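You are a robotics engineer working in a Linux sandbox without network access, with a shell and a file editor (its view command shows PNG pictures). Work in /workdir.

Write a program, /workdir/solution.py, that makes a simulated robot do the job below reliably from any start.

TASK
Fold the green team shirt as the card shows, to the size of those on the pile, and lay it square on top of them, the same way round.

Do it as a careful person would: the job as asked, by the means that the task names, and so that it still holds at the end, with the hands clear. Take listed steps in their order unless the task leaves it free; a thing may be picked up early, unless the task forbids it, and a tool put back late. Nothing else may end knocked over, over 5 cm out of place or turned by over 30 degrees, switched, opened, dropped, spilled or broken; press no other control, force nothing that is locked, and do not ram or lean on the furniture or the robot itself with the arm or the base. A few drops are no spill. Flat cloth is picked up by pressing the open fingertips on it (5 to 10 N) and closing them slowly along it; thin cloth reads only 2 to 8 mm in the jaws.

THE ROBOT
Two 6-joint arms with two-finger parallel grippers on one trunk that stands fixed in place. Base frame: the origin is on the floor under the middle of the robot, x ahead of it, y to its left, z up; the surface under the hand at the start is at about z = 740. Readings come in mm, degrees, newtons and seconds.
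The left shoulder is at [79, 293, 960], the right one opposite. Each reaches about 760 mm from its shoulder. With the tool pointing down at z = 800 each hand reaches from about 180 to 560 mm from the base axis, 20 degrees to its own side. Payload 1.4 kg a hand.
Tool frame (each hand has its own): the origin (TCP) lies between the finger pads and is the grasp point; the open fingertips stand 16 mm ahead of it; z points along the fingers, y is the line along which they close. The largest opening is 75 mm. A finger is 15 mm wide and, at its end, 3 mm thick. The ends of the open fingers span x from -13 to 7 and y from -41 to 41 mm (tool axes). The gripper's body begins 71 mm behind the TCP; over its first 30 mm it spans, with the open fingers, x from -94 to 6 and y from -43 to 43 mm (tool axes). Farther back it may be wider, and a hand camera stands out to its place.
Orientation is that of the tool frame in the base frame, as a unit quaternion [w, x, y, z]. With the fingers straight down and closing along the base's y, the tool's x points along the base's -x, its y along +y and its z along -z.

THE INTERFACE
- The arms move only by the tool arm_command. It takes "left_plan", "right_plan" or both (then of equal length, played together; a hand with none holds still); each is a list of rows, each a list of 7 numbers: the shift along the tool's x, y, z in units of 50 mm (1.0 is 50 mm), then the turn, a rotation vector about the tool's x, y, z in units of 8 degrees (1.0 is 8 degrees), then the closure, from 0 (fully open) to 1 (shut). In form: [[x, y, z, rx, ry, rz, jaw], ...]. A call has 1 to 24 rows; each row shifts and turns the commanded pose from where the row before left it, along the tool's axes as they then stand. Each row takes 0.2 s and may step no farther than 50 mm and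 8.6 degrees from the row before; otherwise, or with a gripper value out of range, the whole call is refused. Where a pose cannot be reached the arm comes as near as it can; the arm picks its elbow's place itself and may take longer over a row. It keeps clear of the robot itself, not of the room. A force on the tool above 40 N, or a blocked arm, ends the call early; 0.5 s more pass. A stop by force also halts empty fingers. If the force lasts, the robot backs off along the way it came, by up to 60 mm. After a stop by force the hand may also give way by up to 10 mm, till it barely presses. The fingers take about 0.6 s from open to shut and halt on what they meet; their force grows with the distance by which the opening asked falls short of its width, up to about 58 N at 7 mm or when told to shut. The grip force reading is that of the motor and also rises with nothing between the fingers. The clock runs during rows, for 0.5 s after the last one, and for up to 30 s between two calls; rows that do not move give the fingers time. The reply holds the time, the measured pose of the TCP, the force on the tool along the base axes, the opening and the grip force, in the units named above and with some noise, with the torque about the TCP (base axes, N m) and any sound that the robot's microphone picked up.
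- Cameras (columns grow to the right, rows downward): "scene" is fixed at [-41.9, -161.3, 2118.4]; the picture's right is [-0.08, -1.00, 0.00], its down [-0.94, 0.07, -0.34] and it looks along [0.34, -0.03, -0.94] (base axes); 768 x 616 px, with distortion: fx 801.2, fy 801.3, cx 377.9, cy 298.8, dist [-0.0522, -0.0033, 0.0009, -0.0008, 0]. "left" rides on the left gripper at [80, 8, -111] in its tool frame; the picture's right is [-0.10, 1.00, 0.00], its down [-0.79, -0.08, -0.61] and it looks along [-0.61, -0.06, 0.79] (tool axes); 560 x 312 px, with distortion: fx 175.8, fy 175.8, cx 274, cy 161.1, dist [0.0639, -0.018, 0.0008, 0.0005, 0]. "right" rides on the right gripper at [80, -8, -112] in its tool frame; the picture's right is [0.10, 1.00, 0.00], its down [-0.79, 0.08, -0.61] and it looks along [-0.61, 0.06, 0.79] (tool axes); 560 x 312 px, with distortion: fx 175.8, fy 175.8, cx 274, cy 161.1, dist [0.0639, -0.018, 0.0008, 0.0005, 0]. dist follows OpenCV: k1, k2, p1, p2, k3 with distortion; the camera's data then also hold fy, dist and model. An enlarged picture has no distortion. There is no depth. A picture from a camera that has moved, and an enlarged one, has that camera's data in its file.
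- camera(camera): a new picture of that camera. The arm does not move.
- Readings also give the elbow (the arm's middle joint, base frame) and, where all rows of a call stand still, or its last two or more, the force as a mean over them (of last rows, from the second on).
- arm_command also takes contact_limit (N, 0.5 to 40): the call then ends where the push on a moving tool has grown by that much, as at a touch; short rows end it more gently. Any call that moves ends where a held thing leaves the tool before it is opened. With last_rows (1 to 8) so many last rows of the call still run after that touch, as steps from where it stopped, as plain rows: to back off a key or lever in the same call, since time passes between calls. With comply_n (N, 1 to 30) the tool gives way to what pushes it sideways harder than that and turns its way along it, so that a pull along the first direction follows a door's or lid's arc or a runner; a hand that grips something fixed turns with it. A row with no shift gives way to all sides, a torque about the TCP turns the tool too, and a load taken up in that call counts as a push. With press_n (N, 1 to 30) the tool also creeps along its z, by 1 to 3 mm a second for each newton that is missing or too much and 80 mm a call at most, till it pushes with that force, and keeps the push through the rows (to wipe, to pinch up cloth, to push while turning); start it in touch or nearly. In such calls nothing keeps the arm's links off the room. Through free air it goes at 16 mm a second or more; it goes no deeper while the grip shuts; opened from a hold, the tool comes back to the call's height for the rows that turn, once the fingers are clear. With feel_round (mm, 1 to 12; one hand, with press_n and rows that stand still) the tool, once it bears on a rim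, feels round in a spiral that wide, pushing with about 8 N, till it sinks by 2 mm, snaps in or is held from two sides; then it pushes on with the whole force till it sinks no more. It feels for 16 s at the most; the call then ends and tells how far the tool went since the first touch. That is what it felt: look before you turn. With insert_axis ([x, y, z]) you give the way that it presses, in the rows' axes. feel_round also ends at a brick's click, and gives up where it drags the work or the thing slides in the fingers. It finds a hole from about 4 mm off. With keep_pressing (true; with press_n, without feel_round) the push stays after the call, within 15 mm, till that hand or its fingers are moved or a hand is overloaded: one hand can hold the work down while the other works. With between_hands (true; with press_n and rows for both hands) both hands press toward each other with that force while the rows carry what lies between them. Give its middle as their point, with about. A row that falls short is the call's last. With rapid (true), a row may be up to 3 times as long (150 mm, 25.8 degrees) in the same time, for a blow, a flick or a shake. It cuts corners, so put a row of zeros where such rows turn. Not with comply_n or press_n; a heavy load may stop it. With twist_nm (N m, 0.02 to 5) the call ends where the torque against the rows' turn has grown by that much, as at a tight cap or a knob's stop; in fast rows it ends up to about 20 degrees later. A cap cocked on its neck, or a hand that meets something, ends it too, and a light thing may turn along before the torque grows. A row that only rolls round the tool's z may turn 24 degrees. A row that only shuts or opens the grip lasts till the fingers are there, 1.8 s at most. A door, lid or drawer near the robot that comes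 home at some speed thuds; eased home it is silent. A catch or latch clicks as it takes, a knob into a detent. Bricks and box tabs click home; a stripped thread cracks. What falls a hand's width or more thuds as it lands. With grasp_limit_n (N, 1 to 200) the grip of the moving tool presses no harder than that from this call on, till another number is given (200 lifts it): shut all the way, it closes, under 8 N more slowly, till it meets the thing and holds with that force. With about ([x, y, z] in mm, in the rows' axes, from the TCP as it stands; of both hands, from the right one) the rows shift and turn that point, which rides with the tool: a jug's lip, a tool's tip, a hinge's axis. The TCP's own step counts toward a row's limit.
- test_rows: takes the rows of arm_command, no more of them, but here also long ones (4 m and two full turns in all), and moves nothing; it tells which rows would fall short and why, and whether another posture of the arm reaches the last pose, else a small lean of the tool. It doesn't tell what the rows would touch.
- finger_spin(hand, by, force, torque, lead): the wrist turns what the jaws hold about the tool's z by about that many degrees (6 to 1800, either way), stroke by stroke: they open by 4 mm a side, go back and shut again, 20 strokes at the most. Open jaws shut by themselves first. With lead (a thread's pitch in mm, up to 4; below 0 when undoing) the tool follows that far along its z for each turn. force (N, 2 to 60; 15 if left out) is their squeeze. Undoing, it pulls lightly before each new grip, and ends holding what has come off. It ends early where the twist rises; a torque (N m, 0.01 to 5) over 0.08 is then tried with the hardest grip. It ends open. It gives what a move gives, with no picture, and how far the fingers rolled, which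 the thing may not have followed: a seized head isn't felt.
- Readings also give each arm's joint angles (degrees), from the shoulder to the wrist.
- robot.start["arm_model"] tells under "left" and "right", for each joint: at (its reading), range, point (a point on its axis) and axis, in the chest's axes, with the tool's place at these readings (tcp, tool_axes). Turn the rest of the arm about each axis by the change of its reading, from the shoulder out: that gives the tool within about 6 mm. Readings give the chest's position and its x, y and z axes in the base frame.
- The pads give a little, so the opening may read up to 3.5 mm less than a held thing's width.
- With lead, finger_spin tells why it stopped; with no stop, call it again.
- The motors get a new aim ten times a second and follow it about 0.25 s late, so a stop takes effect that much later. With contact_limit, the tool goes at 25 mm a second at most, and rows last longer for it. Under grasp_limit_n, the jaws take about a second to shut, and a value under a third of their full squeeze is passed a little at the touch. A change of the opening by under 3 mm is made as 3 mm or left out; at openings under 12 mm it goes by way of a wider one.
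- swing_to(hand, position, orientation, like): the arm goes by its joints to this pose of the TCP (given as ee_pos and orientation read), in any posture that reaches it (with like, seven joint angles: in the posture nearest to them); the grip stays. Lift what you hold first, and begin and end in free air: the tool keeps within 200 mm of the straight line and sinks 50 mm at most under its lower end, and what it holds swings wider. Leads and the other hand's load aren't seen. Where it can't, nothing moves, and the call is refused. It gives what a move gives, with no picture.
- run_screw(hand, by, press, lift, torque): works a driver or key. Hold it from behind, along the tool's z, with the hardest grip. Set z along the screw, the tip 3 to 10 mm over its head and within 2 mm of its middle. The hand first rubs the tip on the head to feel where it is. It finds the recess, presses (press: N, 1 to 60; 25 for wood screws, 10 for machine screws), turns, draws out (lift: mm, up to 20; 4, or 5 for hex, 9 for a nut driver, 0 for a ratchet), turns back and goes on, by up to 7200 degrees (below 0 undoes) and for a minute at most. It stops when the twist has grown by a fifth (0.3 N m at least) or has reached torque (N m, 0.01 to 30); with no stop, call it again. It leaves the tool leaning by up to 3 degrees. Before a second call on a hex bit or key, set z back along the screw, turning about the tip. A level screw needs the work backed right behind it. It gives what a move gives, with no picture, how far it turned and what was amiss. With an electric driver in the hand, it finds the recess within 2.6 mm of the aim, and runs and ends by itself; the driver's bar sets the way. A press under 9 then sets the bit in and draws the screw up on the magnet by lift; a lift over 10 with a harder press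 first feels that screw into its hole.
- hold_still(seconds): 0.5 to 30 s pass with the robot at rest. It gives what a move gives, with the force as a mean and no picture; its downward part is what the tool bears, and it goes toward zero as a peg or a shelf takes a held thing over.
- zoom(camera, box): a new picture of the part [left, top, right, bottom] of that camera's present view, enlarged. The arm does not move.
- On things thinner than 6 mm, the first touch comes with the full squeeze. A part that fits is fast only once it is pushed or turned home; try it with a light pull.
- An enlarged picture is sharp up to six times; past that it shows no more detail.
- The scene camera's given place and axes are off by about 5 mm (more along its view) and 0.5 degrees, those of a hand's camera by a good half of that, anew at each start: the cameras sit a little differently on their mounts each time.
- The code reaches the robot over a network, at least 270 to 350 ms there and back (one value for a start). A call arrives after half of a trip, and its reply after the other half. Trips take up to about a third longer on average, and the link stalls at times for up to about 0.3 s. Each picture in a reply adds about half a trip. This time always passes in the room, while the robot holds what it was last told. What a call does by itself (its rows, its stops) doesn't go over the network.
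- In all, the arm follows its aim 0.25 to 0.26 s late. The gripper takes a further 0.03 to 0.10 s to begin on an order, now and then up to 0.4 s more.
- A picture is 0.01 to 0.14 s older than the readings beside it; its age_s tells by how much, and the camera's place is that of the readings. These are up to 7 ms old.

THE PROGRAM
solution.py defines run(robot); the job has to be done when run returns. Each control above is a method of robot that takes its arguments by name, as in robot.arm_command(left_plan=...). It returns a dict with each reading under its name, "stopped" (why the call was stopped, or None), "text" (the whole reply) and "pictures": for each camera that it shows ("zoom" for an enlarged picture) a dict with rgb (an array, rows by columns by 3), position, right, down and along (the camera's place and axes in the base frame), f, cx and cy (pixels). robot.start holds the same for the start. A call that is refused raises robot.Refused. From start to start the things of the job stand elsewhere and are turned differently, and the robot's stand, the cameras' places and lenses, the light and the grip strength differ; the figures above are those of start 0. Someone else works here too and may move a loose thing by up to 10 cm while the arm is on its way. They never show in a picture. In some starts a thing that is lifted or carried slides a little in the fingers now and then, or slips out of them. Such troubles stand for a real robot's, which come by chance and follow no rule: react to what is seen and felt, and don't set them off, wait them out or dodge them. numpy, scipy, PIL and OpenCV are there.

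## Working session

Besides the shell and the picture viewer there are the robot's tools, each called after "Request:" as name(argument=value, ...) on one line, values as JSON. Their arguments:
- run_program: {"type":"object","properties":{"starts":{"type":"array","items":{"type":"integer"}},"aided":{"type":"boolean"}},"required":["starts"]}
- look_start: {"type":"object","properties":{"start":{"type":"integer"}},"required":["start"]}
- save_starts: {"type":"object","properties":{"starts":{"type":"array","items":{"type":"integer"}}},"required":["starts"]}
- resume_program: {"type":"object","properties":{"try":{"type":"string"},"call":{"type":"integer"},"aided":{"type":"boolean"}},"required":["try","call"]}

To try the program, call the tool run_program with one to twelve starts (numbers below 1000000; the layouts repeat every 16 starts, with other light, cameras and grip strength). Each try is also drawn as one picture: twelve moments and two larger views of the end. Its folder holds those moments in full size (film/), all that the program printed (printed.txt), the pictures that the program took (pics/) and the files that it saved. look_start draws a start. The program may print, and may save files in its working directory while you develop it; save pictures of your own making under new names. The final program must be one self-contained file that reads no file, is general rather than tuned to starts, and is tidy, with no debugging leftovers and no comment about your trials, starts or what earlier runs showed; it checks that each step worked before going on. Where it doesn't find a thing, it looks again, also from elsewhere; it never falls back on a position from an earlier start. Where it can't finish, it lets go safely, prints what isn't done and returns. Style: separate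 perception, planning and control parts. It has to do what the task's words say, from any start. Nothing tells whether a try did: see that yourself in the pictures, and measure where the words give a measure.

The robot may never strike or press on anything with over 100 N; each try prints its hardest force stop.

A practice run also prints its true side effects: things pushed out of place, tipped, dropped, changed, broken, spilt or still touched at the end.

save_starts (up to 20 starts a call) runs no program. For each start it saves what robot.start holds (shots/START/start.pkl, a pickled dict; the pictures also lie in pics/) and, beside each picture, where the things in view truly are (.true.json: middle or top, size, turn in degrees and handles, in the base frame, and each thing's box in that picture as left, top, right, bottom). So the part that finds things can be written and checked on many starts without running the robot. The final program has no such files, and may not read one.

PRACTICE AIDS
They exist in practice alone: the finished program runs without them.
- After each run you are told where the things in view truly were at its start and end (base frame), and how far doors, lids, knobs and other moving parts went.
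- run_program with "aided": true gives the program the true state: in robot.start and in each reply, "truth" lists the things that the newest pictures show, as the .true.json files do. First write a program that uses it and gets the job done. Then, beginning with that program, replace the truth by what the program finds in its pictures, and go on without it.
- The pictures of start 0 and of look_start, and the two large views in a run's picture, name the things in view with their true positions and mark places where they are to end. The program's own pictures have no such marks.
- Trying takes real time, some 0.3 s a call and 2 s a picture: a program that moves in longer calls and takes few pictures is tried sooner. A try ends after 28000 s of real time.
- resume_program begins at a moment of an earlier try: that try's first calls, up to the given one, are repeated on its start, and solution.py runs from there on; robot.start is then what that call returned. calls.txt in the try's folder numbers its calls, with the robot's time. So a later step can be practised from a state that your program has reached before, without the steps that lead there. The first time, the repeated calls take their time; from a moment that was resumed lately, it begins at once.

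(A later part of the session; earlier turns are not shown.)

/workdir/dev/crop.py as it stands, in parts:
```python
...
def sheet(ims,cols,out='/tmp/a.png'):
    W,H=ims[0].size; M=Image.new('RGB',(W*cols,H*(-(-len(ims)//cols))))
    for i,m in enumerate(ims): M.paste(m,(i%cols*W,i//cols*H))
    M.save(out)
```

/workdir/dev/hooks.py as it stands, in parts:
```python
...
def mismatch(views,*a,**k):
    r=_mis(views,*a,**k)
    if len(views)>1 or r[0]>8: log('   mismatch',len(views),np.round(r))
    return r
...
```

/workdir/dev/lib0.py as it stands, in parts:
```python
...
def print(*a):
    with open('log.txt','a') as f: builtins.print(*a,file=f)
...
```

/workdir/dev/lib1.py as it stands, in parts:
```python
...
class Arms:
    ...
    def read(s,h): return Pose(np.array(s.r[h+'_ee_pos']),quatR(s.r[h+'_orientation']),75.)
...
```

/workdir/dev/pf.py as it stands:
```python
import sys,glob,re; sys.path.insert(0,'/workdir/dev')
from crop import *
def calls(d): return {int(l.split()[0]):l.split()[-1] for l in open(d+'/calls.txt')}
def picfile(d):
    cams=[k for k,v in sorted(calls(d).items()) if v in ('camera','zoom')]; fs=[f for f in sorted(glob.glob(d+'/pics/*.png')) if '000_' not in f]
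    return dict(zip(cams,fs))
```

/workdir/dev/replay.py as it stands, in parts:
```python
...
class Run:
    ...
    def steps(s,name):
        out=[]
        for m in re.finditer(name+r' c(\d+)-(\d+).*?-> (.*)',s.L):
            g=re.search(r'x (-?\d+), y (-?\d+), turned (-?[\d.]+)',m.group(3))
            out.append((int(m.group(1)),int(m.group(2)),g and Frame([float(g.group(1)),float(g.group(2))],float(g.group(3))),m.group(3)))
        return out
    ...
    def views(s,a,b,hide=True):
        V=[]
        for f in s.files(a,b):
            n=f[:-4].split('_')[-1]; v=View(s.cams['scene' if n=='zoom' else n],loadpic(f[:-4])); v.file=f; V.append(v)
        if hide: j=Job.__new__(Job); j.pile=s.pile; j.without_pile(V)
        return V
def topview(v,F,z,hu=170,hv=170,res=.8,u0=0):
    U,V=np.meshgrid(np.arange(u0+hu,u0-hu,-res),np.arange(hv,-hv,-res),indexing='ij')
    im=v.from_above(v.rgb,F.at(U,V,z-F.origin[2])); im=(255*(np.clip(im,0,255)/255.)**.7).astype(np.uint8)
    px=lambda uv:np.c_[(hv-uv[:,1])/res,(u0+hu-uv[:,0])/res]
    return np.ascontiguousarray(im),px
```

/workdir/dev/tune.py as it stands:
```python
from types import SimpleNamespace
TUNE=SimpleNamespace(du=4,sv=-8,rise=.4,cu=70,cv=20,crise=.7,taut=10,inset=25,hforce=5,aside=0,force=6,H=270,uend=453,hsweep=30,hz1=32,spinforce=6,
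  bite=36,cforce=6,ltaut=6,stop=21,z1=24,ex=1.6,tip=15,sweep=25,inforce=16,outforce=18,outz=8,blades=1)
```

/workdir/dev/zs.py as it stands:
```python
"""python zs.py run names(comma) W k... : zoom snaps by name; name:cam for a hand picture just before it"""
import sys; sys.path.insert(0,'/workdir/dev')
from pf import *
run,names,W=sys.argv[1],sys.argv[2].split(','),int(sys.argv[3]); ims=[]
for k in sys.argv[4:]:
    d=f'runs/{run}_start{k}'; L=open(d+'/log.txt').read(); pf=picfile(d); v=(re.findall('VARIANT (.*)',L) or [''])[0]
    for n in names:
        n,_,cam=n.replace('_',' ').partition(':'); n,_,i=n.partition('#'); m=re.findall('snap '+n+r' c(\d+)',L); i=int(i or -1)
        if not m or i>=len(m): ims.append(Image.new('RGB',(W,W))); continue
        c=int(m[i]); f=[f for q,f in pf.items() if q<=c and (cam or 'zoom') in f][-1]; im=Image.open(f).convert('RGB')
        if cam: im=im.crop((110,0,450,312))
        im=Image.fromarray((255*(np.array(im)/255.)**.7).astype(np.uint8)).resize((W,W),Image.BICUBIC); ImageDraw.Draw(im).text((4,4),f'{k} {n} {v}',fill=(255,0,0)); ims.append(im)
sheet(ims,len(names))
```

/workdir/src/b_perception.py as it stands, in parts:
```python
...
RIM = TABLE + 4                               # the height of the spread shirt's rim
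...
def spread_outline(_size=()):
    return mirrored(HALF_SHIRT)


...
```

Request:
run_program(starts=[224,225,226,227,228,229,230,231,232,234,235,239], aided=true)

```text
start 224: the program ran to its end; ended at 107 s after 74 calls; force stops 0; side effects: none; picture: runs/017_start224/film.png
truly, at the start (base frame, mm): green team shirt middle [499.0, 65.0, 742.0], its own corners (two of the hem, then the upper outer ends) [[241.0, -119.0, 742.0], [238.0, 246.0, 743.0], [624.0, 340.0, 743.0], [628.0, -208.0, 743.0]], the middle of its top edge [723.0, 67.0, 742.0], 100% lying open; folded team shirt middle [334.0, -324.0, 792.0], turned -103.0 degrees; folded team shirt middle [335.0, -340.0, 771.0], turned -102.0 degrees; folded team shirt middle [342.0, -333.0, 750.0], turned -104.0 degrees
truly, at the end (base frame, mm): green team shirt middle [482.0, 49.0, 745.0], its own corners (two of the hem, then the upper outer ends) [[236.0, 40.0, 751.0], [243.0, 88.0, 753.0], [602.0, 30.0, 762.0], [571.0, -183.0, 742.0]], the middle of its top edge [704.0, 69.0, 742.0], 66% lying open; folded team shirt middle [334.0, -324.0, 792.0], turned -103.0 degrees; folded team shirt middle [335.0, -340.0, 771.0], turned -102.0 degrees; folded team shirt middle [342.0, -333.0, 750.0], turned -104.0 degrees; folding card middle [688.0, -471.0, 873.0], turned -89.0 degrees
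Not done: the sleeves did not go in

start 225: the program ran to its end; ended at 267 s after 161 calls; force stops 0; side effects: none; picture: runs/017_start225/film.png
truly, at the start (base frame, mm): green team shirt middle [518.0, 131.0, 742.0], its own corners (two of the hem, then the upper outer ends) [[255.0, -47.0, 742.0], [261.0, 318.0, 743.0], [649.0, 403.0, 743.0], [640.0, -146.0, 743.0]], the middle of its top edge [742.0, 127.0, 742.0], 100% lying open; folded team shirt middle [454.0, -311.0, 792.0], turned -87.0 degrees; folded team shirt middle [461.0, -314.0, 771.0], turned -86.0 degrees; folded team shirt middle [465.0, -310.0, 750.0], turned -88.0 degrees
truly, at the end (base frame, mm): green team shirt middle [436.0, -305.0, 814.0], its own corners (two of the hem, then the upper outer ends) [[543.0, -258.0, 810.0], [527.0, -345.0, 808.0], [477.0, -271.0, 814.0], [494.0, -331.0, 816.0]], the middle of its top edge [569.0, -293.0, 799.0], 29% lying open; folded team shirt middle [446.0, -297.0, 792.0], turned -86.0 degrees; folded team shirt middle [453.0, -299.0, 771.0], turned -85.0 degrees; folded team shirt middle [458.0, -294.0, 750.0], turned -88.0 degrees

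start 226: the program ran to its end; ended at 101 s after 76 calls; force stops 0; side effects: none; picture: runs/017_start226/film.png
truly, at the start (base frame, mm): green team shirt middle [453.0, -38.0, 742.0], its own corners (two of the hem, then the upper outer ends) [[177.0, -195.0, 742.0], [212.0, 169.0, 743.0], [606.0, 223.0, 743.0], [553.0, -323.0, 743.0]], the middle of its top edge [676.0, -59.0, 742.0], 100% lying open; folded team shirt middle [411.0, -517.0, 792.0], turned -69.0 degrees; folded team shirt middle [417.0, -522.0, 771.0], turned -68.0 degrees; folded team shirt middle [420.0, -512.0, 750.0], turned -70.0 degrees
truly, at the end (base frame, mm): green team shirt middle [483.0, -34.0, 746.0], its own corners (two of the hem, then the upper outer ends) [[245.0, -4.0, 762.0], [259.0, -5.0, 755.0], [573.0, 191.0, 742.0], [535.0, -277.0, 742.0]], the middle of its top edge [712.0, -53.0, 742.0], 68% lying open; folded team shirt middle [411.0, -517.0, 792.0], turned -69.0 degrees; folded team shirt middle [417.0, -522.0, 771.0], turned -68.0 degrees; folded team shirt middle [420.0, -512.0, 750.0], turned -70.0 degrees
Not done: the sleeves did not go in

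start 227: the program ran to its end; ended at 130 s after 79 calls; force stops 0; side effects: none; picture: runs/017_start227/film.png
truly, at the start (base frame, mm): green team shirt middle [498.0, 71.0, 742.0], its own corners (two of the hem, then the upper outer ends) [[249.0, -127.0, 742.0], [228.0, 238.0, 743.0], [609.0, 352.0, 743.0], [641.0, -196.0, 743.0]], the middle of its top edge [722.0, 83.0, 742.0], 100% lying open; folded team shirt middle [461.0, -420.0, 792.0], turned -102.0 degrees
truly, at the end (base frame, mm): green team shirt middle [480.0, 75.0, 749.0], its own corners (two of the hem, then the upper outer ends) [[246.0, 33.0, 763.0], [242.0, 63.0, 752.0], [594.0, 77.0, 757.0], [597.0, 134.0, 759.0]], the middle of its top edge [695.0, 75.0, 742.0], 49% lying open; folded team shirt middle [461.0, -420.0, 792.0], turned -102.0 degrees; folded team shirt middle [462.0, -435.0, 771.0], turned -101.0 degrees; folded team shirt middle [468.0, -429.0, 750.0], turned -104.0 degrees
Not done: the sleeves did not go in

start 228: the program ran to its end; ended at 107 s after 76 calls; force stops 0; side effects: none; picture: runs/017_start228/film.png
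truly, at the start (base frame, mm): green team shirt middle [478.0, 63.0, 742.0], its own corners (two of the hem, then the upper outer ends) [[261.0, -169.0, 742.0], [186.0, 188.0, 743.0], [545.0, 358.0, 743.0], [659.0, -179.0, 743.0]], the middle of its top edge [697.0, 109.0, 742.0], 100% lying open; folded team shirt middle [355.0, -439.0, 792.0], turned -119.0 degrees; folded team shirt middle [354.0, -442.0, 771.0], turned -118.0 degrees; folded team shirt middle [362.0, -439.0, 750.0], turned -120.0 degrees
truly, at the end (base frame, mm): green team shirt middle [483.0, 60.0, 746.0], its own corners (two of the hem, then the upper outer ends) [[247.0, 15.0, 755.0], [244.0, 55.0, 761.0], [514.0, 305.0, 742.0], [600.0, -157.0, 742.0]], the middle of its top edge [709.0, 103.0, 742.0], 71% lying open; folding card middle [708.0, -447.0, 873.0], turned -90.0 degrees
Not done: the sleeves did not go in

start 229: the program ran to its end; ended at 127 s after 81 calls; force stops 0; side effects: none; picture: runs/017_start229/film.png
truly, at the start (base frame, mm): green team shirt middle [455.0, 145.0, 742.0], its own corners (two of the hem, then the upper outer ends) [[210.0, -57.0, 742.0], [182.0, 307.0, 743.0], [560.0, 428.0, 743.0], [603.0, -119.0, 743.0]], the middle of its top edge [678.0, 162.0, 742.0], 100% lying open; folded team shirt middle [323.0, -308.0, 792.0], turned -100.0 degrees; folded team shirt middle [324.0, -322.0, 771.0], turned -99.0 degrees; folded team shirt middle [331.0, -318.0, 750.0], turned -102.0 degrees
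truly, at the end (base frame, mm): green team shirt middle [483.0, 131.0, 748.0], its own corners (two of the hem, then the upper outer ends) [[250.0, 141.0, 785.0], [255.0, 180.0, 759.0], [612.0, 116.0, 758.0], [559.0, -80.0, 742.0]], the middle of its top edge [704.0, 159.0, 742.0], 55% lying open; folded team shirt middle [323.0, -308.0, 792.0], turned -100.0 degrees; folded team shirt middle [324.0, -322.0, 771.0], turned -99.0 degrees; folded team shirt middle [331.0, -318.0, 750.0], turned -102.0 degrees
Not done: the sleeves did not go in

start 230: the program ran to its end; ended at 199 s after 146 calls; force stops 0; side effects: none; picture: runs/017_start230/film.png
truly, at the start (base frame, mm): green team shirt middle [483.0, 32.0, 742.0], its own corners (two of the hem, then the upper outer ends) [[206.0, -124.0, 742.0], [243.0, 239.0, 743.0], [637.0, 293.0, 743.0], [582.0, -254.0, 742.0]], the middle of its top edge [706.0, 10.0, 742.0], 100% lying open; folded team shirt middle [406.0, -473.0, 792.0], turned -91.0 degrees; folded team shirt middle [409.0, -480.0, 771.0], turned -90.0 degrees; folded team shirt middle [414.0, -476.0, 750.0], turned -93.0 degrees
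truly, at the end (base frame, mm): green team shirt middle [496.0, 31.0, 746.0], its own corners (two of the hem, then the upper outer ends) [[265.0, 62.0, 756.0], [282.0, 129.0, 765.0], [596.0, 256.0, 742.0], [544.0, -214.0, 742.0]], the middle of its top edge [720.0, 4.0, 742.0], 72% lying open; folded team shirt middle [406.0, -473.0, 792.0], turned -91.0 degrees; folded team shirt middle [409.0, -480.0, 771.0], turned -90.0 degrees; folded team shirt middle [414.0, -476.0, 750.0], turned -93.0 degrees
Not done: the sleeves did not go in

start 231: the program ran to its end; ended at 101 s after 76 calls; force stops 0; side effects: none; picture: runs/017_start231/film.png
truly, at the start (base frame, mm): green team shirt middle [459.0, 166.0, 742.0], its own corners (two of the hem, then the upper outer ends) [[170.0, 34.0, 742.0], [237.0, 392.0, 743.0], [634.0, 412.0, 743.0], [533.0, -128.0, 743.0]], the middle of its top edge [679.0, 124.0, 742.0], 100% lying open; folded team shirt middle [320.0, -271.0, 792.0], turned -101.0 degrees; folded team shirt middle [321.0, -286.0, 771.0], turned -100.0 degrees; folded team shirt middle [327.0, -280.0, 750.0], turned -103.0 degrees
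truly, at the end (base frame, mm): green team shirt middle [514.0, 137.0, 746.0], its own corners (two of the hem, then the upper outer ends) [[289.0, 173.0, 763.0], [290.0, 223.0, 755.0], [614.0, 348.0, 742.0], [548.0, -101.0, 742.0]], the middle of its top edge [738.0, 101.0, 742.0], 70% lying open; folded team shirt middle [320.0, -271.0, 792.0], turned -101.0 degrees; folded team shirt middle [321.0, -286.0, 771.0], turned -100.0 degrees; folded team shirt middle [327.0, -280.0, 750.0], turned -103.0 degrees; folding card middle [690.0, -386.0, 873.0], turned -94.0 degrees
Not done: the sleeves did not go in

start 232: the program ran to its end; ended at 124 s after 76 calls; force stops 0; side effects: none; picture: runs/017_start232/film.png
truly, at the start (base frame, mm): green team shirt middle [540.0, 71.0, 742.0], its own corners (two of the hem, then the upper outer ends) [[291.0, -126.0, 742.0], [271.0, 238.0, 743.0], [651.0, 352.0, 743.0], [682.0, -196.0, 743.0]], the middle of its top edge [764.0, 83.0, 742.0], 100% lying open; folded team shirt middle [434.0, -356.0, 792.0], turned -112.0 degrees; folded team shirt middle [433.0, -365.0, 771.0], turned -111.0 degrees; folded team shirt middle [441.0, -359.0, 750.0], turned -113.0 degrees
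truly, at the end (base frame, mm): green team shirt middle [535.0, 76.0, 742.0], its own corners (two of the hem, then the upper outer ends) [[284.0, -116.0, 742.0], [273.0, 248.0, 742.0], [645.0, 355.0, 742.0], [673.0, -193.0, 742.0]], the middle of its top edge [758.0, 86.0, 742.0], 100% lying open; folded team shirt middle [434.0, -356.0, 792.0], turned -112.0 degrees; folded team shirt middle [433.0, -365.0, 771.0], turned -111.0 degrees; folded team shirt middle [441.0, -359.0, 750.0], turned -113.0 degrees
Letting go: the left hand holds no cloth
Letting go: the left hand holds no cloth
Letting go: the left hand holds no cloth
Letting go: the left hand holds no cloth
Letting go: the left hand holds no cloth
Not done: the corners did not go in

start 234: the program ran to its end; ended at 87 s after 69 calls; force stops 0; side effects: none; picture: runs/017_start234/film.png
truly, at the start (base frame, mm): green team shirt middle [519.0, 63.0, 742.0], its own corners (two of the hem, then the upper outer ends) [[314.0, -179.0, 742.0], [221.0, 173.0, 743.0], [571.0, 361.0, 743.0], [712.0, -170.0, 743.0]], the middle of its top edge [735.0, 121.0, 742.0], 100% lying open; folded team shirt middle [361.0, -353.0, 792.0], turned -88.0 degrees; folded team shirt middle [368.0, -358.0, 771.0], turned -87.0 degrees; folded team shirt middle [370.0, -354.0, 750.0], turned -90.0 degrees
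truly, at the end (base frame, mm): green team shirt middle [494.0, 59.0, 745.0], its own corners (two of the hem, then the upper outer ends) [[269.0, -31.0, 757.0], [256.0, 39.0, 761.0], [522.0, 309.0, 742.0], [620.0, -157.0, 742.0]], the middle of its top edge [717.0, 107.0, 742.0], 74% lying open; folded team shirt middle [361.0, -353.0, 792.0], turned -88.0 degrees; folded team shirt middle [368.0, -358.0, 771.0], turned -87.0 degrees; folded team shirt middle [370.0, -354.0, 750.0], turned -90.0 degrees
Not done: the sleeves did not go in

start 235: the program ran to its end; ended at 104 s after 76 calls; force stops 0; side effects: none; picture: runs/017_start235/film.png
truly, at the start (base frame, mm): green team shirt middle [460.0, -67.0, 742.0], its own corners (two of the hem, then the upper outer ends) [[199.0, -248.0, 742.0], [201.0, 117.0, 743.0], [588.0, 207.0, 743.0], [585.0, -342.0, 743.0]], the middle of its top edge [684.0, -68.0, 742.0], 100% lying open
truly, at the end (base frame, mm): green team shirt middle [497.0, -59.0, 746.0], its own corners (two of the hem, then the upper outer ends) [[257.0, -79.0, 761.0], [257.0, -27.0, 755.0], [569.0, 175.0, 742.0], [573.0, -291.0, 742.0]], the middle of its top edge [726.0, -57.0, 742.0], 71% lying open; folding card middle [689.0, -567.0, 873.0], turned -85.0 degrees; folded team shirt middle [393.0, -559.0, 792.0], turned -62.0 degrees; folded team shirt middle [399.0, -564.0, 771.0], turned -61.0 degrees; folded team shirt middle [401.0, -556.0, 750.0], turned -64.0 degrees
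Not done: the sleeves did not go in

start 239: the program ran to its end; ended at 115 s after 83 calls; force stops 0; side effects: none; picture: runs/017_start239/film.png
truly, at the start (base frame, mm): green team shirt middle [461.0, 25.0, 742.0], its own corners (two of the hem, then the upper outer ends) [[203.0, -160.0, 742.0], [199.0, 205.0, 743.0], [585.0, 301.0, 743.0], [591.0, -248.0, 743.0]], the middle of its top edge [685.0, 27.0, 742.0], 100% lying open; folded team shirt middle [361.0, -452.0, 792.0], turned -79.0 degrees; folded team shirt middle [367.0, -453.0, 771.0], turned -78.0 degrees; folded team shirt middle [372.0, -446.0, 750.0], turned -81.0 degrees
truly, at the end (base frame, mm): green team shirt middle [502.0, 22.0, 746.0], its own corners (two of the hem, then the upper outer ends) [[257.0, 20.0, 760.0], [267.0, 67.0, 752.0], [584.0, 259.0, 742.0], [575.0, -219.0, 742.0]], the middle of its top edge [731.0, 18.0, 742.0], 71% lying open; folded team shirt middle [361.0, -452.0, 792.0], turned -79.0 degrees; folded team shirt middle [367.0, -453.0, 771.0], turned -78.0 degrees; folded team shirt middle [372.0, -446.0, 750.0], turned -81.0 degrees
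Not done: the sleeves did not go in
```

```bash
cd /workdir; for k in 224 226 230; do echo == $k; sed -n '/^    errors/,$p' runs/017_start$k/log.txt | grep -v '^  c' | cut -c1-215 | sed -n 2,26p; done
```

```text
== 224
   cover {1: np.float32(0.9383296), -1: np.float32(0.99396354)}
   fit 3 views; from x 231, y 65, turned 0.5 -> x 231, y 66, turned 0.4 size [] doubt [0.5 0.7 0.2] support [63 94  7 10  0  7 23  4  3  6  8  8  4]
    true own [[9,-185,2],[8,180,3],[395,272,3],[395,-276,3],[492,-2,2]] top 7
flip c32-36 cpu 0.1 -> None
   cover {1: np.float32(0.005154639), -1: np.float32(0.99363357)}
   fit 3 views; from x 231, y 66, turned 0.4 -> x 225, y 65, turned 0.9 size [] doubt [0.5 0.7 0.2] support [  6   4   8   9   9   2  17   8  12  22   8 100  49]
    true own [[8,-183,2],[19,27,19],[352,252,2],[396,-274,2],[489,1,2]] top 27
flip c40-44 cpu 0.1 -> None
   cover {1: np.float32(0.005154639), -1: np.float32(0.006723925)}
   cover {1: np.float32(0.9948454), -1: np.float32(0.9948454)}
   fit 3 views; from x 225, y 65, turned 0.9 -> x 216, y 72, turned -0.1 size [-24.1 -22.5  12. ] doubt [0.7 6.4 0.8] support [35 31 32 28  6  7  9 11  8  8]
    true own [[20,-32,11],[25,24,20],[359,251,2],[354,-255,2],[491,-4,2]] top 28
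   cover {1: np.float32(0.99268055), -1: np.float32(0.9946744)}
   fit 3 views; from x 225, y 65, turned 0.9 -> x 216, y 74, turned -0.4 size [-24.4 -23.2  12. ] doubt [0.7 6.3 0.8] support [37 32 34 33  6  8  9 10  9  7]
    true own [[21,-34,11],[25,22,20],[358,251,2],[355,-256,2],[491,-4,2]] top 28
   cover {1: np.float32(0.87987286), -1: np.float32(0.9948454)}
   fit 3 views; from x 225, y 65, turned 0.9 -> x 216, y 72, turned -0.2 size [-23.5 -23.5  12.1] doubt [0.7 6.1 0.8] support [31 26 32 32  6  7 10  9 10  5]
    true own [[20,-32,11],[25,24,20],[358,252,2],[354,-254,2],[491,-3,2]] top 28
   cover {1: np.float32(0.87523776), -1: np.float32(0.9948454)}
   fit 3 views; from x 225, y 65, turned 0.9 -> x 216, y 72, turned -0.3 size [-24.1 -23.5  11.9] doubt [0.7 6.2 0.8] support [24 29 34 31  8  6 11 11  8  6]
    true own [[20,-32,11],[25,24,20],[358,252,2],[354,-254,2],[491,-2,2]] top 28
   cover {1: np.float32(0.88402283), -1: np.float32(0.9940959)}
   fit 3 views; from x 225, y 65, turned 0.9 -> x 216, y 74, turned -0.4 size [-23.3 -24.7  11.6] doubt [0.7 5.8 0.8] support [19 31 33 33  7  6  9 10 10  7]
    true own [[21,-33,11],[25,23,20],[358,251,2],[355,-255,2],[491,-3,2]] top 28
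flip c68-73 cpu 0.1 -> None
== 226
stroke c28-31 cpu 0.1 -> None
   fit 3 views; from x 232, y -4, turned -5.4 -> x 234, y -11, turned -4.9 size [] doubt [0.5 0.6 0.2] support [113   5  15   5   7  28   5  10   7  13  10   6  38  18  19  26  12 129 107]
find_spread c31-35 cpu 0.1 -> x 234, y -11, turned -4.9 z 740
    true own [[12,-183,2],[10,178,2],[392,273,1],[396,-273,2],[495,0,2]] top 7 corners [[12,-183,2],[396,-273,2],[392,273,1],[10,178,2],[495,0,2]] top 7
   cover {1: np.float32(0.99230766), -1: np.float32(0.9948454)}
   fit 3 views; from x 234, y -11, turned -4.9 -> x 235, y -16, turned -4.6 size [] doubt [0.5 0.7 0.2] support [ 62 115   4  11   3   6  25   4   9   3   9   6   7]
    true own [[11,-178,2],[9,183,2],[392,276,1],[394,-270,2],[494,3,2]] top 7
flip c39-43 cpu 0.1 -> None
   cover {1: np.float32(0.0076923077), -1: np.float32(0.99479336)}
   fit 3 views; from x 235, y -16, turned -4.6 -> x 230, y -10, turned -4.2 size [] doubt [0.7 0.6 0.2] support [  3  10   5   7   7   7  37  17  21  26  11 129  47]
    true own [[11,-184,2],[21,-12,21],[329,227,2],[398,-275,2],[492,0,2]] top 29
flip c47-51 cpu 0.1 -> None
   cover {1: np.float32(0.0083203325), -1: np.float32(0.0054945056)}
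   cover {1: np.float32(0.9948454), -1: np.float32(0.9948454)}
   fit 3 views; from x 230, y -10, turned -4.2 -> x 216, y -7, turned -4.8 size [-37.8 -49.8  19.4] doubt [0.9 7.3 0.9] support [69 33 36 32  7 10 13 13 12  9]
    true own [[28,5,22],[42,5,15],[339,227,2],[340,-242,2],[498,-4,2]] top 31
   cover {1: np.float32(0.9948454), -1: np.float32(0.9948454)}
   fit 3 views; from x 230, y -10, turned -4.2 -> x 217, y -6, turned -5.1 size [-39.6 -48.6  18.5] doubt [0.9 7.1 0.9] support [60 34 37 26  7 13 14 14 10 12]
    true own [[28,4,22],[42,4,15],[337,228,2],[341,-242,2],[498,-3,2]] top 31
   cover {1: np.float32(0.9948454), -1: np.float32(0.9948454)}
   fit 3 views; from x 230, y -10, turned -4.2 -> x 217, y -5, turned -5.3 size [-38.8 -50.5  17.9] doubt [0.8 6.9 0.9] support [56 35 38 29  7 12 14 14 10 11]
    true own [[28,4,22],[42,4,15],[337,228,2],[342,-242,2],[498,-2,2]] top 31
   cover {1: np.float32(0.96441436), -1: np.float32(0.9948454)}
   fit 3 views; from x 230, y -10, turned -4.2 -> x 217, y -2, turned -5.6 size [-40.4 -51.   20.3] doubt [0.8 7.2 0.9] support [60 28 36 33  9 12 15 12 10 10]
    true own [[28,0,22],[43,1,15],[336,227,2],[344,-243,2],[498,-3,2]] top 31
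== 230
stroke c84-87 cpu 0.0 -> None
   fit 3 views; from x 240, y 52, turned -5.7 -> x 243, y 61, turned -6.6 size [] doubt [0.4 0.6 0.1] support [149  14  33  17  13  31   5  10  12  14   9   5  35  16  13  29  10  98 164]
find_spread c87-91 cpu 0.1 -> x 243, y 61, turned -6.6 z 740
    true own [[6,-180,2],[5,181,2],[388,273,1],[390,-273,1],[489,0,2]] top 7 corners [[6,-180,2],[390,-273,1],[388,273,1],[5,181,2],[489,0,2]] top 7
stroke c91-94 cpu 0.0 -> None
   fit 3 views; from x 240, y 60, turned -6.6 -> x 246, y 62, turned -6.9 size [] doubt [0.4 0.6 0.1] support [137  10  27  16  18  33   6   9  13  13   9   6  27  12  18  32  13 104 166]
find_spread c94-98 cpu 0.1 -> x 246, y 62, turned -6.9 z 740
    true own [[6,-180,2],[6,180,2],[390,273,1],[389,-273,1],[490,0,2]] top 7 corners [[6,-180,2],[389,-273,1],[390,273,1],[6,180,2],[490,0,2]] top 7
stroke c98-101 cpu 0.0 -> None
   fit 3 views; from x 248, y 60, turned -6.9 -> x 246, y 61, turned -6.9 size [] doubt [0.4 0.6 0.1] support [137  11  26  15  19  33   6   9  13  13  10   5  29  13  18  32  12 102 168]
find_spread c101-105 cpu 0.1 -> x 246, y 61, turned -6.9 z 740
    true own [[5,-180,2],[6,181,2],[390,274,1],[388,-273,1],[489,0,2]] top 7 corners [[5,-180,2],[388,-273,1],[390,274,1],[6,181,2],[489,0,2]] top 7
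   cover {1: np.float32(0.9948454), -1: np.float32(0.8263085)}
   fit 3 views; from x 246, y 61, turned -6.9 -> x 246, y 60, turned -7.0 size [] doubt [0.4 0.7 0.2] support [ 96 134  11  15  13  19  31   5   6   9  13   8   6]
    true own [[6,-179,2],[6,182,2],[390,275,1],[389,-271,1],[489,1,2]] top 7
flip c109-113 cpu 0.1 -> None
   cover {1: np.float32(0.005154639), -1: np.float32(0.8545086)}
   fit 3 views; from x 246, y 60, turned -7.0 -> x 246, y 68, turned -7.5 size [] doubt [0.5 0.6 0.2] support [ 6  0  5 14  8  4 29 14 17 32 12 98 91]
    true own [[6,-182,2],[32,74,26],[323,232,2],[393,-271,2],[484,5,2]] top 30
flip c117-121 cpu 0.1 -> None
   cover {1: np.float32(0.005460751), -1: np.float32(0.0058975304)}
   cover {1: np.float32(0.9948454), -1: np.float32(0.66494846)}
   fit 3 views; from x 246, y 68, turned -7.5 -> x 235, y 67, turned -6.8 size [-36.4 -46.4  19.9] doubt [0.7 7.3 0.9] support [52 29 34 34  6 10 12  7  5  6]
    true own [[30,-1,16],[39,67,25],[336,231,2],[340,-242,2],[489,-5,2]] top 31
   cover {1: np.float32(0.9948454), -1: np.float32(0.66494846)}
```

```bash
cd /workdir && for k in 232 230 231; do echo == $k; sed -n '/^    errors/,$p' runs/017_start$k/log.txt | grep '^  c' | grep 'n=14 ' | cut -c1-170 | head -8; done; grep '    errors' runs/017_start232/log.txt; sed -n '/^    errors/,$p' runs/017_start232/log.txt | sed -n 2,14p | cut -c1-190
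```

```text
== 232
  c42 t=55.2 rt=128 left n=14 room=44 at=[382. 220. 757.] [ 3. -6.  0.] err=[ 0.9  2.1 11.8] F=[-1.5, 1.8, 6.6] op=0.0
  c50 t=71.0 rt=179 left n=14 room=44 at=[382. 224. 757.] [ 3. -6.  1.] err=[ 1.2  2.8 11.4] F=[-2.1, 2.6, 7.3] op=0.0
  c58 t=86.7 rt=230 left n=14 room=44 at=[383. 223. 757.] [ 3. -6.  0.] err=[ 1.9  1.2 11.6] F=[-1.7, 2.5, 6.7] op=0.0
  c66 t=102.4 rt=282 left n=14 room=44 at=[383. 223. 757.] [ 3. -6.  0.] err=[ 2.5  0.7 11.5] F=[-1.6, 1.7, 6.7] op=0.0
  c74 t=118.3 rt=333 left n=14 room=44 at=[384. 223. 757.] [ 3. -6.  0.] err=[ 3.1  1.5 11.6] F=[-1.0, 2.5, 8.1] op=0.0
== 230
  c112 t=153.9 rt=317 left n=14 room=43 at=[384. 207. 757.] [-7. -6.  1.] err=[ 3.6  2.3 11.2] F=[-1.4, 2.0, 5.8] op=1.9
  c120 t=171.6 rt=397 right n=14 room=40 at=[ 343. -108.  756.] [-8. -6. -0.] err=[-0.5 -1.5 12.4] F=[-0.7, -1.7, 4.8] op=2.6
== 231
  c42 t=58.3 rt=142 left n=14 room=40 at=[402. 319. 757.] [-9. -6.  1.] err=[ 5.7  7.3 12.5] F=[3.1, 2.4, 7.0] op=2.1
  c50 t=76.0 rt=221 right n=14 room=27 at=[349.   2. 760.] [-10.  -6.  -1.] err=[ 1.4 -0.8 20.7] F=[-1.9, -2.9, 7.2] op=2.0
    errors [-0.4 -0.1 -0.1  1.7  0.3  0.1  5.5 -4.6 -2.7 -2.6  4.1  1.3] [ -0.2   0.6  -0.8  -2.    2.4  -3.7 -11.1  -9.3   1.7  -3.4  -1.7  -4. ] [ 3.3  7.8 -0.7 -0.3 -0.3 -0. ]
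  c29 t=34.2 rt=55 left n=11 room=23 at=[317.  65. 831.] [-42.   6.  -0.] err=[ 2.  -2.5  4.5] F=[-4.1, 3.8, 1.4] op=0.0
  c29 t=34.2 rt=55 right n=11 room=19 at=[ 301. -479.  980.] [-20.  10.   0.] err=[ 1.   0.8 -0.1] F=[-1.8, 0.0, 0.0] op=75.0
  c30 t=37.3 rt=74 left n=11 room=27 at=[312.  65. 757.] [-42.   7.   1.] err=[15.7 -8.1 10.5] F=[3.9, -1.3, 6.7] op=0.0
  c31 t=39.5 rt=88 left n=7 room=27 at=[301.  71. 829.] [-43.   5.   1.] err=[-0.2  3.5 -1.6] F=[0.3, -1.1, -1.7] op=0.0
stroke c28-31 cpu 0.1 -> None
  c32 t=42.3 rt=92 left n=10 room=13 at=[364. 209. 972.] [-17.   1.   0.] err=[-0.   1.8 -3.7] F=[5.0, -2.1, 0.1] op=75.0
  c32 t=42.3 rt=92 right n=10 room=8 at=[385. -91. 977.] [24.  7.  0.] err=[1.6 0.4 0.7] F=[-8.0, -6.3, -4.1] op=75.0
   fit 3 views; from x 272, y 52, turned 3.2 -> x 275, y 51, turned 3.3 size [] doubt [0.4 0.6 0.1] support [132   4  18  12  12  28   4   7   9  10   8   5  23  11  14  37   8 120 130]
find_spread c31-35 cpu 0.1 -> x 275, y 51, turned 3.3 z 740
    true own [[4,-178,2],[4,187,2],[391,278,2],[391,-269,2],[487,4,2]] top 6 corners [[4,187,2],[4,-178,2],[391,-269,2],[391,278,2],[487,4,2]] top 6
  c36 t=45.1 rt=98 left n=2 room=12 at=[366. 207. 974.] [-17.   1.   0.] err=[-0.6  1.  -1.8] F=[-2.1, 1.8, -1.4] op=75.0
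  c36 t=45.1 rt=98 right n=2 room=9 at=[387. -94. 975.] [23.  7.  8.] err=[-0.1 -0.1 -1.4] F=[-5.8, -2.2, -3.0] op=75.0
   cover {1: np.float32(0.9948454), -1: np.float32(0.99380445)}
```

```bash
cd /workdir && cat > /tmp/t.py <<'E'
exec(open('/workdir/dev/replay.py').read())
ims=[]
for k in (224,225,226,227,228,229,230,231,234,235,239):
    r=Run(f'runs/017_start{k}'); st=r.steps('flip'); a,b=st[1][1],st[1][1]+4
    F=(r.steps('find_spread') or r.steps('survey'))[-1][2]; V=r.views(a,b,hide=False)
    tl,_=topview(V[0],F,745,hu=200,hv=240,res=1.2,u0=170); tr,_=topview(V[1],F,745,hu=200,hv=240,res=1.2,u0=170)
    im=np.where((np.arange(tl.shape[1])<tl.shape[1]//2)[None,:,None],tl,tr)
    im=Image.fromarray(im); ImageDraw.Draw(im).text((4,4),str(k)+re.findall('VARIANT (.*)',r.L)[0],fill=(255,0,0)); ims.append(im)
sheet(ims,4)
E
python /tmp/t.py; cp /tmp/a.png /tmp/b.png; python dev/zs.py 017 strip,hem_free,hanging,laid,end 320 225;  sed -n '/^find_strip/,$p' runs/017_start225/log.txt | grep -v '^  c' | grep 'snap\|find_\|held\|print\|drag'| cut -c1-230
```

```text
find_strip c70-78 cpu 0.2 -> x 247, y 130, turned -0.7 size [175.4 207.7 181.5] doubt [0.5 0.5 0.1] support [190 149   0   0   3   1   0   0   1   2 153 202 113]
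  snap hem free c89 own [[477,1,4],[468,28,5],[376,-25,16],[375,54,14],[486,-4,2]] top 46 corners [[251,93,9],[270,-110,12],[481,-87,12],[470,98,9],[486,-4,2]] top 46
find_packet c89-93 cpu 0.1 -> x 417, y 131, turned 0.2 size [229.6 201.8] doubt [0.7 0.6 0.4] support [ 5 72  3 48  7 88  3 68]
find_packet c97-101 cpu 0.2 -> x 377, y 130, turned 178.7 size [234.8 201.9] doubt [0.7 0.5 0.4] support [ 5 89  8 54  5 59  1 47]
find_pile c107-107 cpu 0.1 -> True
   drag x 451, y -309, turned 2.3 -> x 400, y -180, turned 2.0 room 8 angles [-71.3 -39.5   0. ] at [0. 0.]
find_pile c115-115 cpu 0.1 -> True
  snap fetched c116 own [[-129,313,-58],[-122,288,-57],[-28,333,-49],[-31,254,-49],[-138,320,-60]] top -15 corners [[-128,403,-51],[-129,217,-52],[90,209,-49],[86,409,-50],[-138,320,-60]] top -15
  snap pinched c120 own [[100,0,4],[90,30,6],[-1,-22,14],[-1,57,13],[109,-6,2]] top 46 corners [[108,-83,7],[97,97,11],[-106,93,15],[-111,-101,9],[109,-6,2]] top 46
  snap hanging c123 own [[-13,30,91],[-13,-37,108],[-1,34,173],[-3,-43,164],[3,8,70]] top 326 corners [[-64,65,108],[-61,-81,128],[13,-97,271],[4,102,275],[3,8,70]] top 326
  snap carried c125 own [[133,28,-11],[130,-37,12],[146,33,71],[147,-21,54],[143,15,-20]] top 230 corners [[120,115,9],[81,-75,35],[162,-96,176],[163,101,160],[143,15,-20]] top 230
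  snap laid c127 own [[97,38,8],[76,-48,9],[30,30,16],[45,-31,19],[121,5,-3]] top 53 corners [[-94,96,23],[-100,-104,43],[109,-101,3],[107,109,2],[121,5,-3]] top 53
   held print (array([20.1,  3.8]), 2.42729866373935, np.float64(827.9292245080715))
  snap seen c136 own [[97,38,8],[76,-47,8],[30,30,15],[45,-31,19],[121,5,-3]] top 42 corners [[-121,83,12],[-116,-97,34],[109,-101,3],[107,109,2],[121,5,-3]] top 42
find_laid c131-136 cpu 0.1 -> x 426, y -182, turned 0.7 z 833
    print at [21.3 -1.7] -0.2 true [[-118,84,13],[-116,-96,35],[108,-104,4],[111,106,3],[122,2,-3]] top 43 [[99,35,9],[76,-50,9],[32,28,16],[46,-33,20],[122,2,-3]] top 43 {2: (403, -179, 792, 2), 1: (410, -183, 771, 3), 0: (413, -
   drag x 404, y -180, turned 0.9 -> x 451, y -309, turned 2.3 room 8 angles [-72.1 -39.5   0. ] at [0. 0.]
  snap seen c147 own [[93,48,8],[73,-39,5],[26,38,12],[41,-21,13],[117,14,-2]] top 35 corners [[-125,92,14],[-119,-90,20],[107,-92,2],[94,125,2],[117,14,-2]] top 35
find_laid c140-147 cpu 0.1 -> x 463, y -300, turned 4.2 z 831
    print at [  56.1 -121.2] 3.2 true [[-117,83,15],[-117,-99,21],[109,-108,3],[102,109,3],[121,-2,-2]] top 36 [[98,32,9],[76,-53,6],[32,25,13],[45,-35,14],[121,-2,-2]] top 36 {2: (446, -297, 792, 4), 1: (453, -299, 771, 5), 0: (4
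   drag x 441, y -300, turned 4.4 -> x 451, y -309, turned 2.3 room 8 angles [-59.7 -39.5   0. ] at [0. 0.]
  snap seen c159 own [[94,48,7],[74,-39,5],[27,37,11],[42,-23,13],[118,12,-3]] top 35 corners [[-122,91,17],[-117,-92,20],[108,-93,0],[96,122,2],[118,12,-3]] top 35
find_laid c152-159 cpu 0.1 -> x 467, y -302, turned 3.6 z 828
    print at [25.8 -3.7] -0.8 true [[-115,82,18],[-115,-101,21],[110,-109,1],[104,106,3],[123,-5,-3]] top 36 [[99,32,8],[77,-54,6],[33,24,12],[46,-37,14],[123,-5,-3]] top 36 {2: (446, -297, 792, 4), 1: (453, -299, 771, 5), 0: (458
  snap end c161 own [[100,37,7],[78,-49,5],[33,29,11],[46,-32,13],[124,0,-3]] top 35 corners [[-114,87,17],[-115,-97,20],[111,-104,0],[104,111,2],[124,0,-3]] top 35
```

View /tmp/b.png

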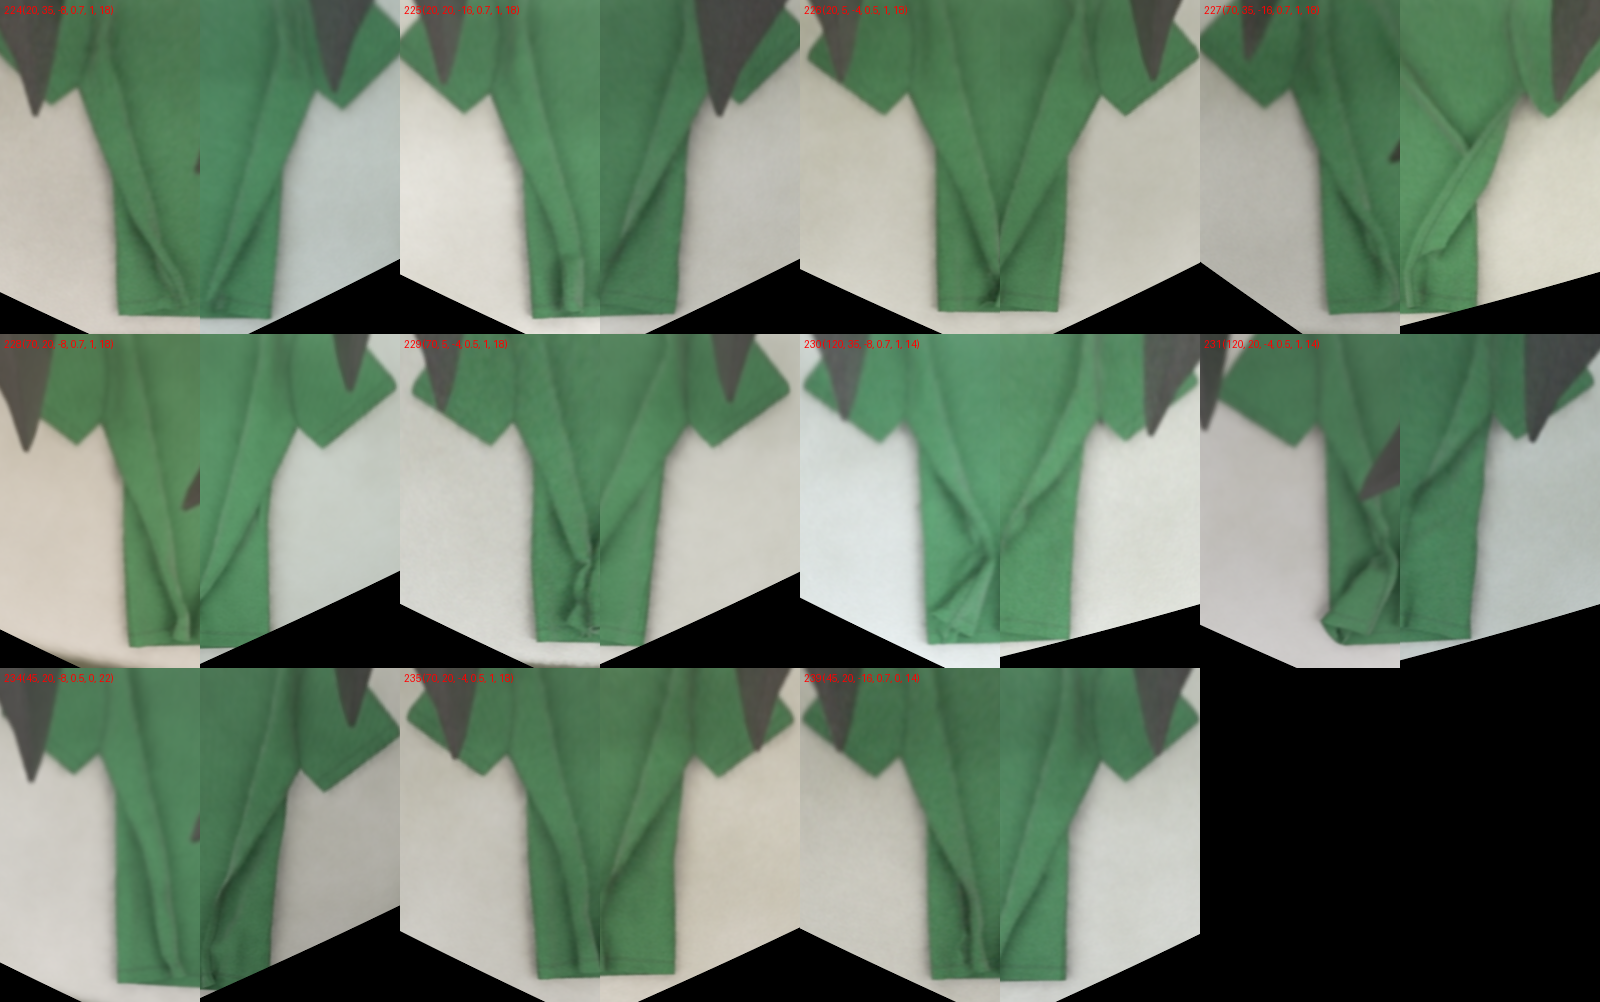

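View /tmp/a.png

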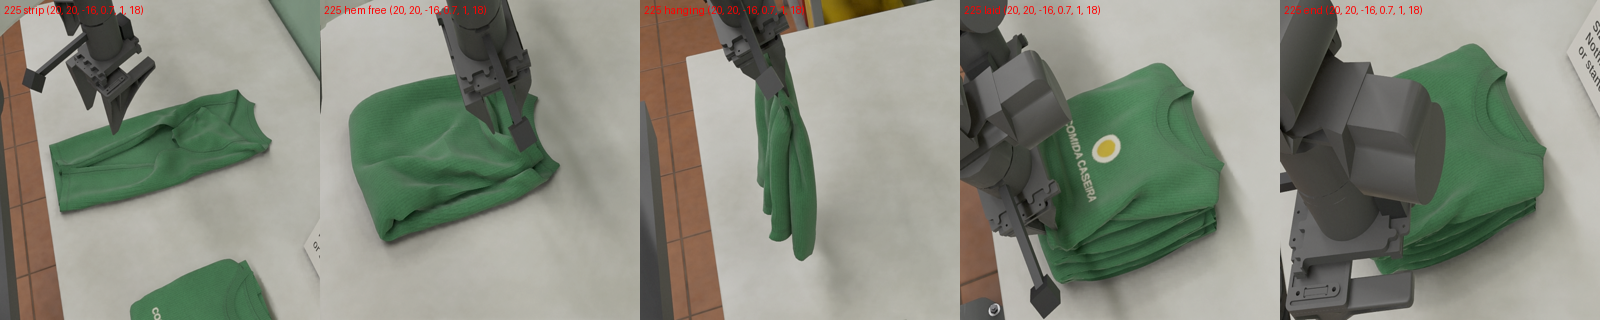

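```bash
cd /workdir && sed -n '1,/^    errors/p' runs/017_start230/log.txt | grep -v '^  c' | cut -c1-200; for d in runs/017_*; do echo -n "${d#*start} "; sed -n '1,/^    errors/p' $d/log.txt | grep mismatch | tr -s ' \n' ' ' | cut -c1-200; echo; done
```

```text
VARIANT (120, 35, -8, 0.7, 1, 14)
find_pile c28-28 cpu 0.2 -> True
    pile x 383, y -457, turned -3.1 z 824 | true x 406, y -473, turned -1.0 {2: (406, -473, 792, -1), 1: (409, -480, 771, 0), 0: (414, -476, 750, -3)}
   fit 19 views; from x 216, y 44, turned -6.0 -> x 219, y 58, turned -5.7 size [] doubt [4.8 4.8 0.4] support [602  78 125  90 121 143  31  41  59  63  48  26 163 123 106 185  99 697 573]
find_pile c28-28 cpu 0.2 -> True
    pile x 406, y -467, turned -1.7 z 803 | true x 406, y -473, turned -1.0 {2: (406, -473, 792, -1), 1: (409, -480, 771, 0), 0: (414, -476, 750, -3)}
   mismatch 1 [42.  0.]
find_pile c56-56 cpu 0.2 -> True
    pile x 407, y -467, turned -1.9 z 803 | true x 406, y -473, turned -1.0 {2: (406, -473, 792, -1), 1: (409, -480, 771, 0), 0: (414, -476, 750, -3)}
   fit 19 views; from x 216, y 60, turned -6.0 -> x 219, y 58, turned -5.7 size [] doubt [4.8 4.8 0.4] support [532  68 121 122 134 169  29  40  54  57  44  23 181 143 119 191  96 699 538]
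find_pile c56-56 cpu 0.2 -> True
    pile x 406, y -465, turned -1.9 z 803 | true x 406, y -473, turned -1.0 {2: (406, -473, 792, -1), 1: (409, -480, 771, 0), 0: (414, -476, 750, -3)}
   mismatch 1 [67.  0.]
find_pile c84-84 cpu 0.2 -> True
    pile x 404, y -468, turned -2.1 z 803 | true x 406, y -473, turned -1.0 {2: (406, -473, 792, -1), 1: (409, -480, 771, 0), 0: (414, -476, 750, -3)}
   fit 19 views; from x 216, y 60, turned -6.0 -> x 219, y 58, turned -5.7 size [] doubt [4.8 4.8 0.4] support [518  65 114 120 136 176  33  43  59  65  47  28 177 144 117 192 103 673 547]
find_pile c84-84 cpu 0.2 -> True
    pile x 404, y -468, turned -2.1 z 803 | true x 406, y -473, turned -1.0 {2: (406, -473, 792, -1), 1: (409, -480, 771, 0), 0: (414, -476, 750, -3)}
survey c0-84 cpu 4.8 -> x 219, y 58, turned -5.7 z 740
    true own [[5,-183,2],[6,182,3],[393,275,3],[392,-275,2],[490,0,2]] top 7 corners [[5,-183,2],[392,-275,2],[393,275,3],[6,182,3],[490,0,2]] top 7
    errors [-0.7  0.1 -0.6  3.5  2.8 -2.1  8.5 -3.1 -4.3 -0.9  4.7 -8.7] [ 0.7 -0.2  0.2 -2.9 -0.2 -0.2 -9.4 -3.1 -1.4 -1.8 -0.8 -1.8] [ 0.4  3.5 -8.4 -0.1  0.1  0.3]
224 
225 
226 
227 
228 
229 
230  mismatch 1 [42. 0.] mismatch 1 [67. 0.] 

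231 
232 
234 
235 
239 
```

```bash
cd /workdir && cat > /tmp/t.py <<'E'
exec(open('/workdir/dev/replay.py').read())
r=Run('runs/017_start230'); F=r.steps('survey')[0][2]; V=r.views(28,56)
m=[mismatch([v],F,spread_outline(),RIM)[0] for v in V]; print(np.round(m), mismatch(V,F,spread_outline(),RIM))
v=V[int(np.argmax(m))]; a=v.rgb.astype(np.uint8); b=a.copy(); b[v.table]=(255,0,255); b[v.cloth]=(0,255,0)
Image.fromarray(np.hstack([a,b])).save('/tmp/a.png')
E
python /tmp/t.py
```

```text
[67.  0.  0.  0.  0.  0.  0.  0.  0.  0.  0.  0.  5.  0.  0.  0.  0.  0.  0.] (np.float64(0.0), np.float64(0.0))
```

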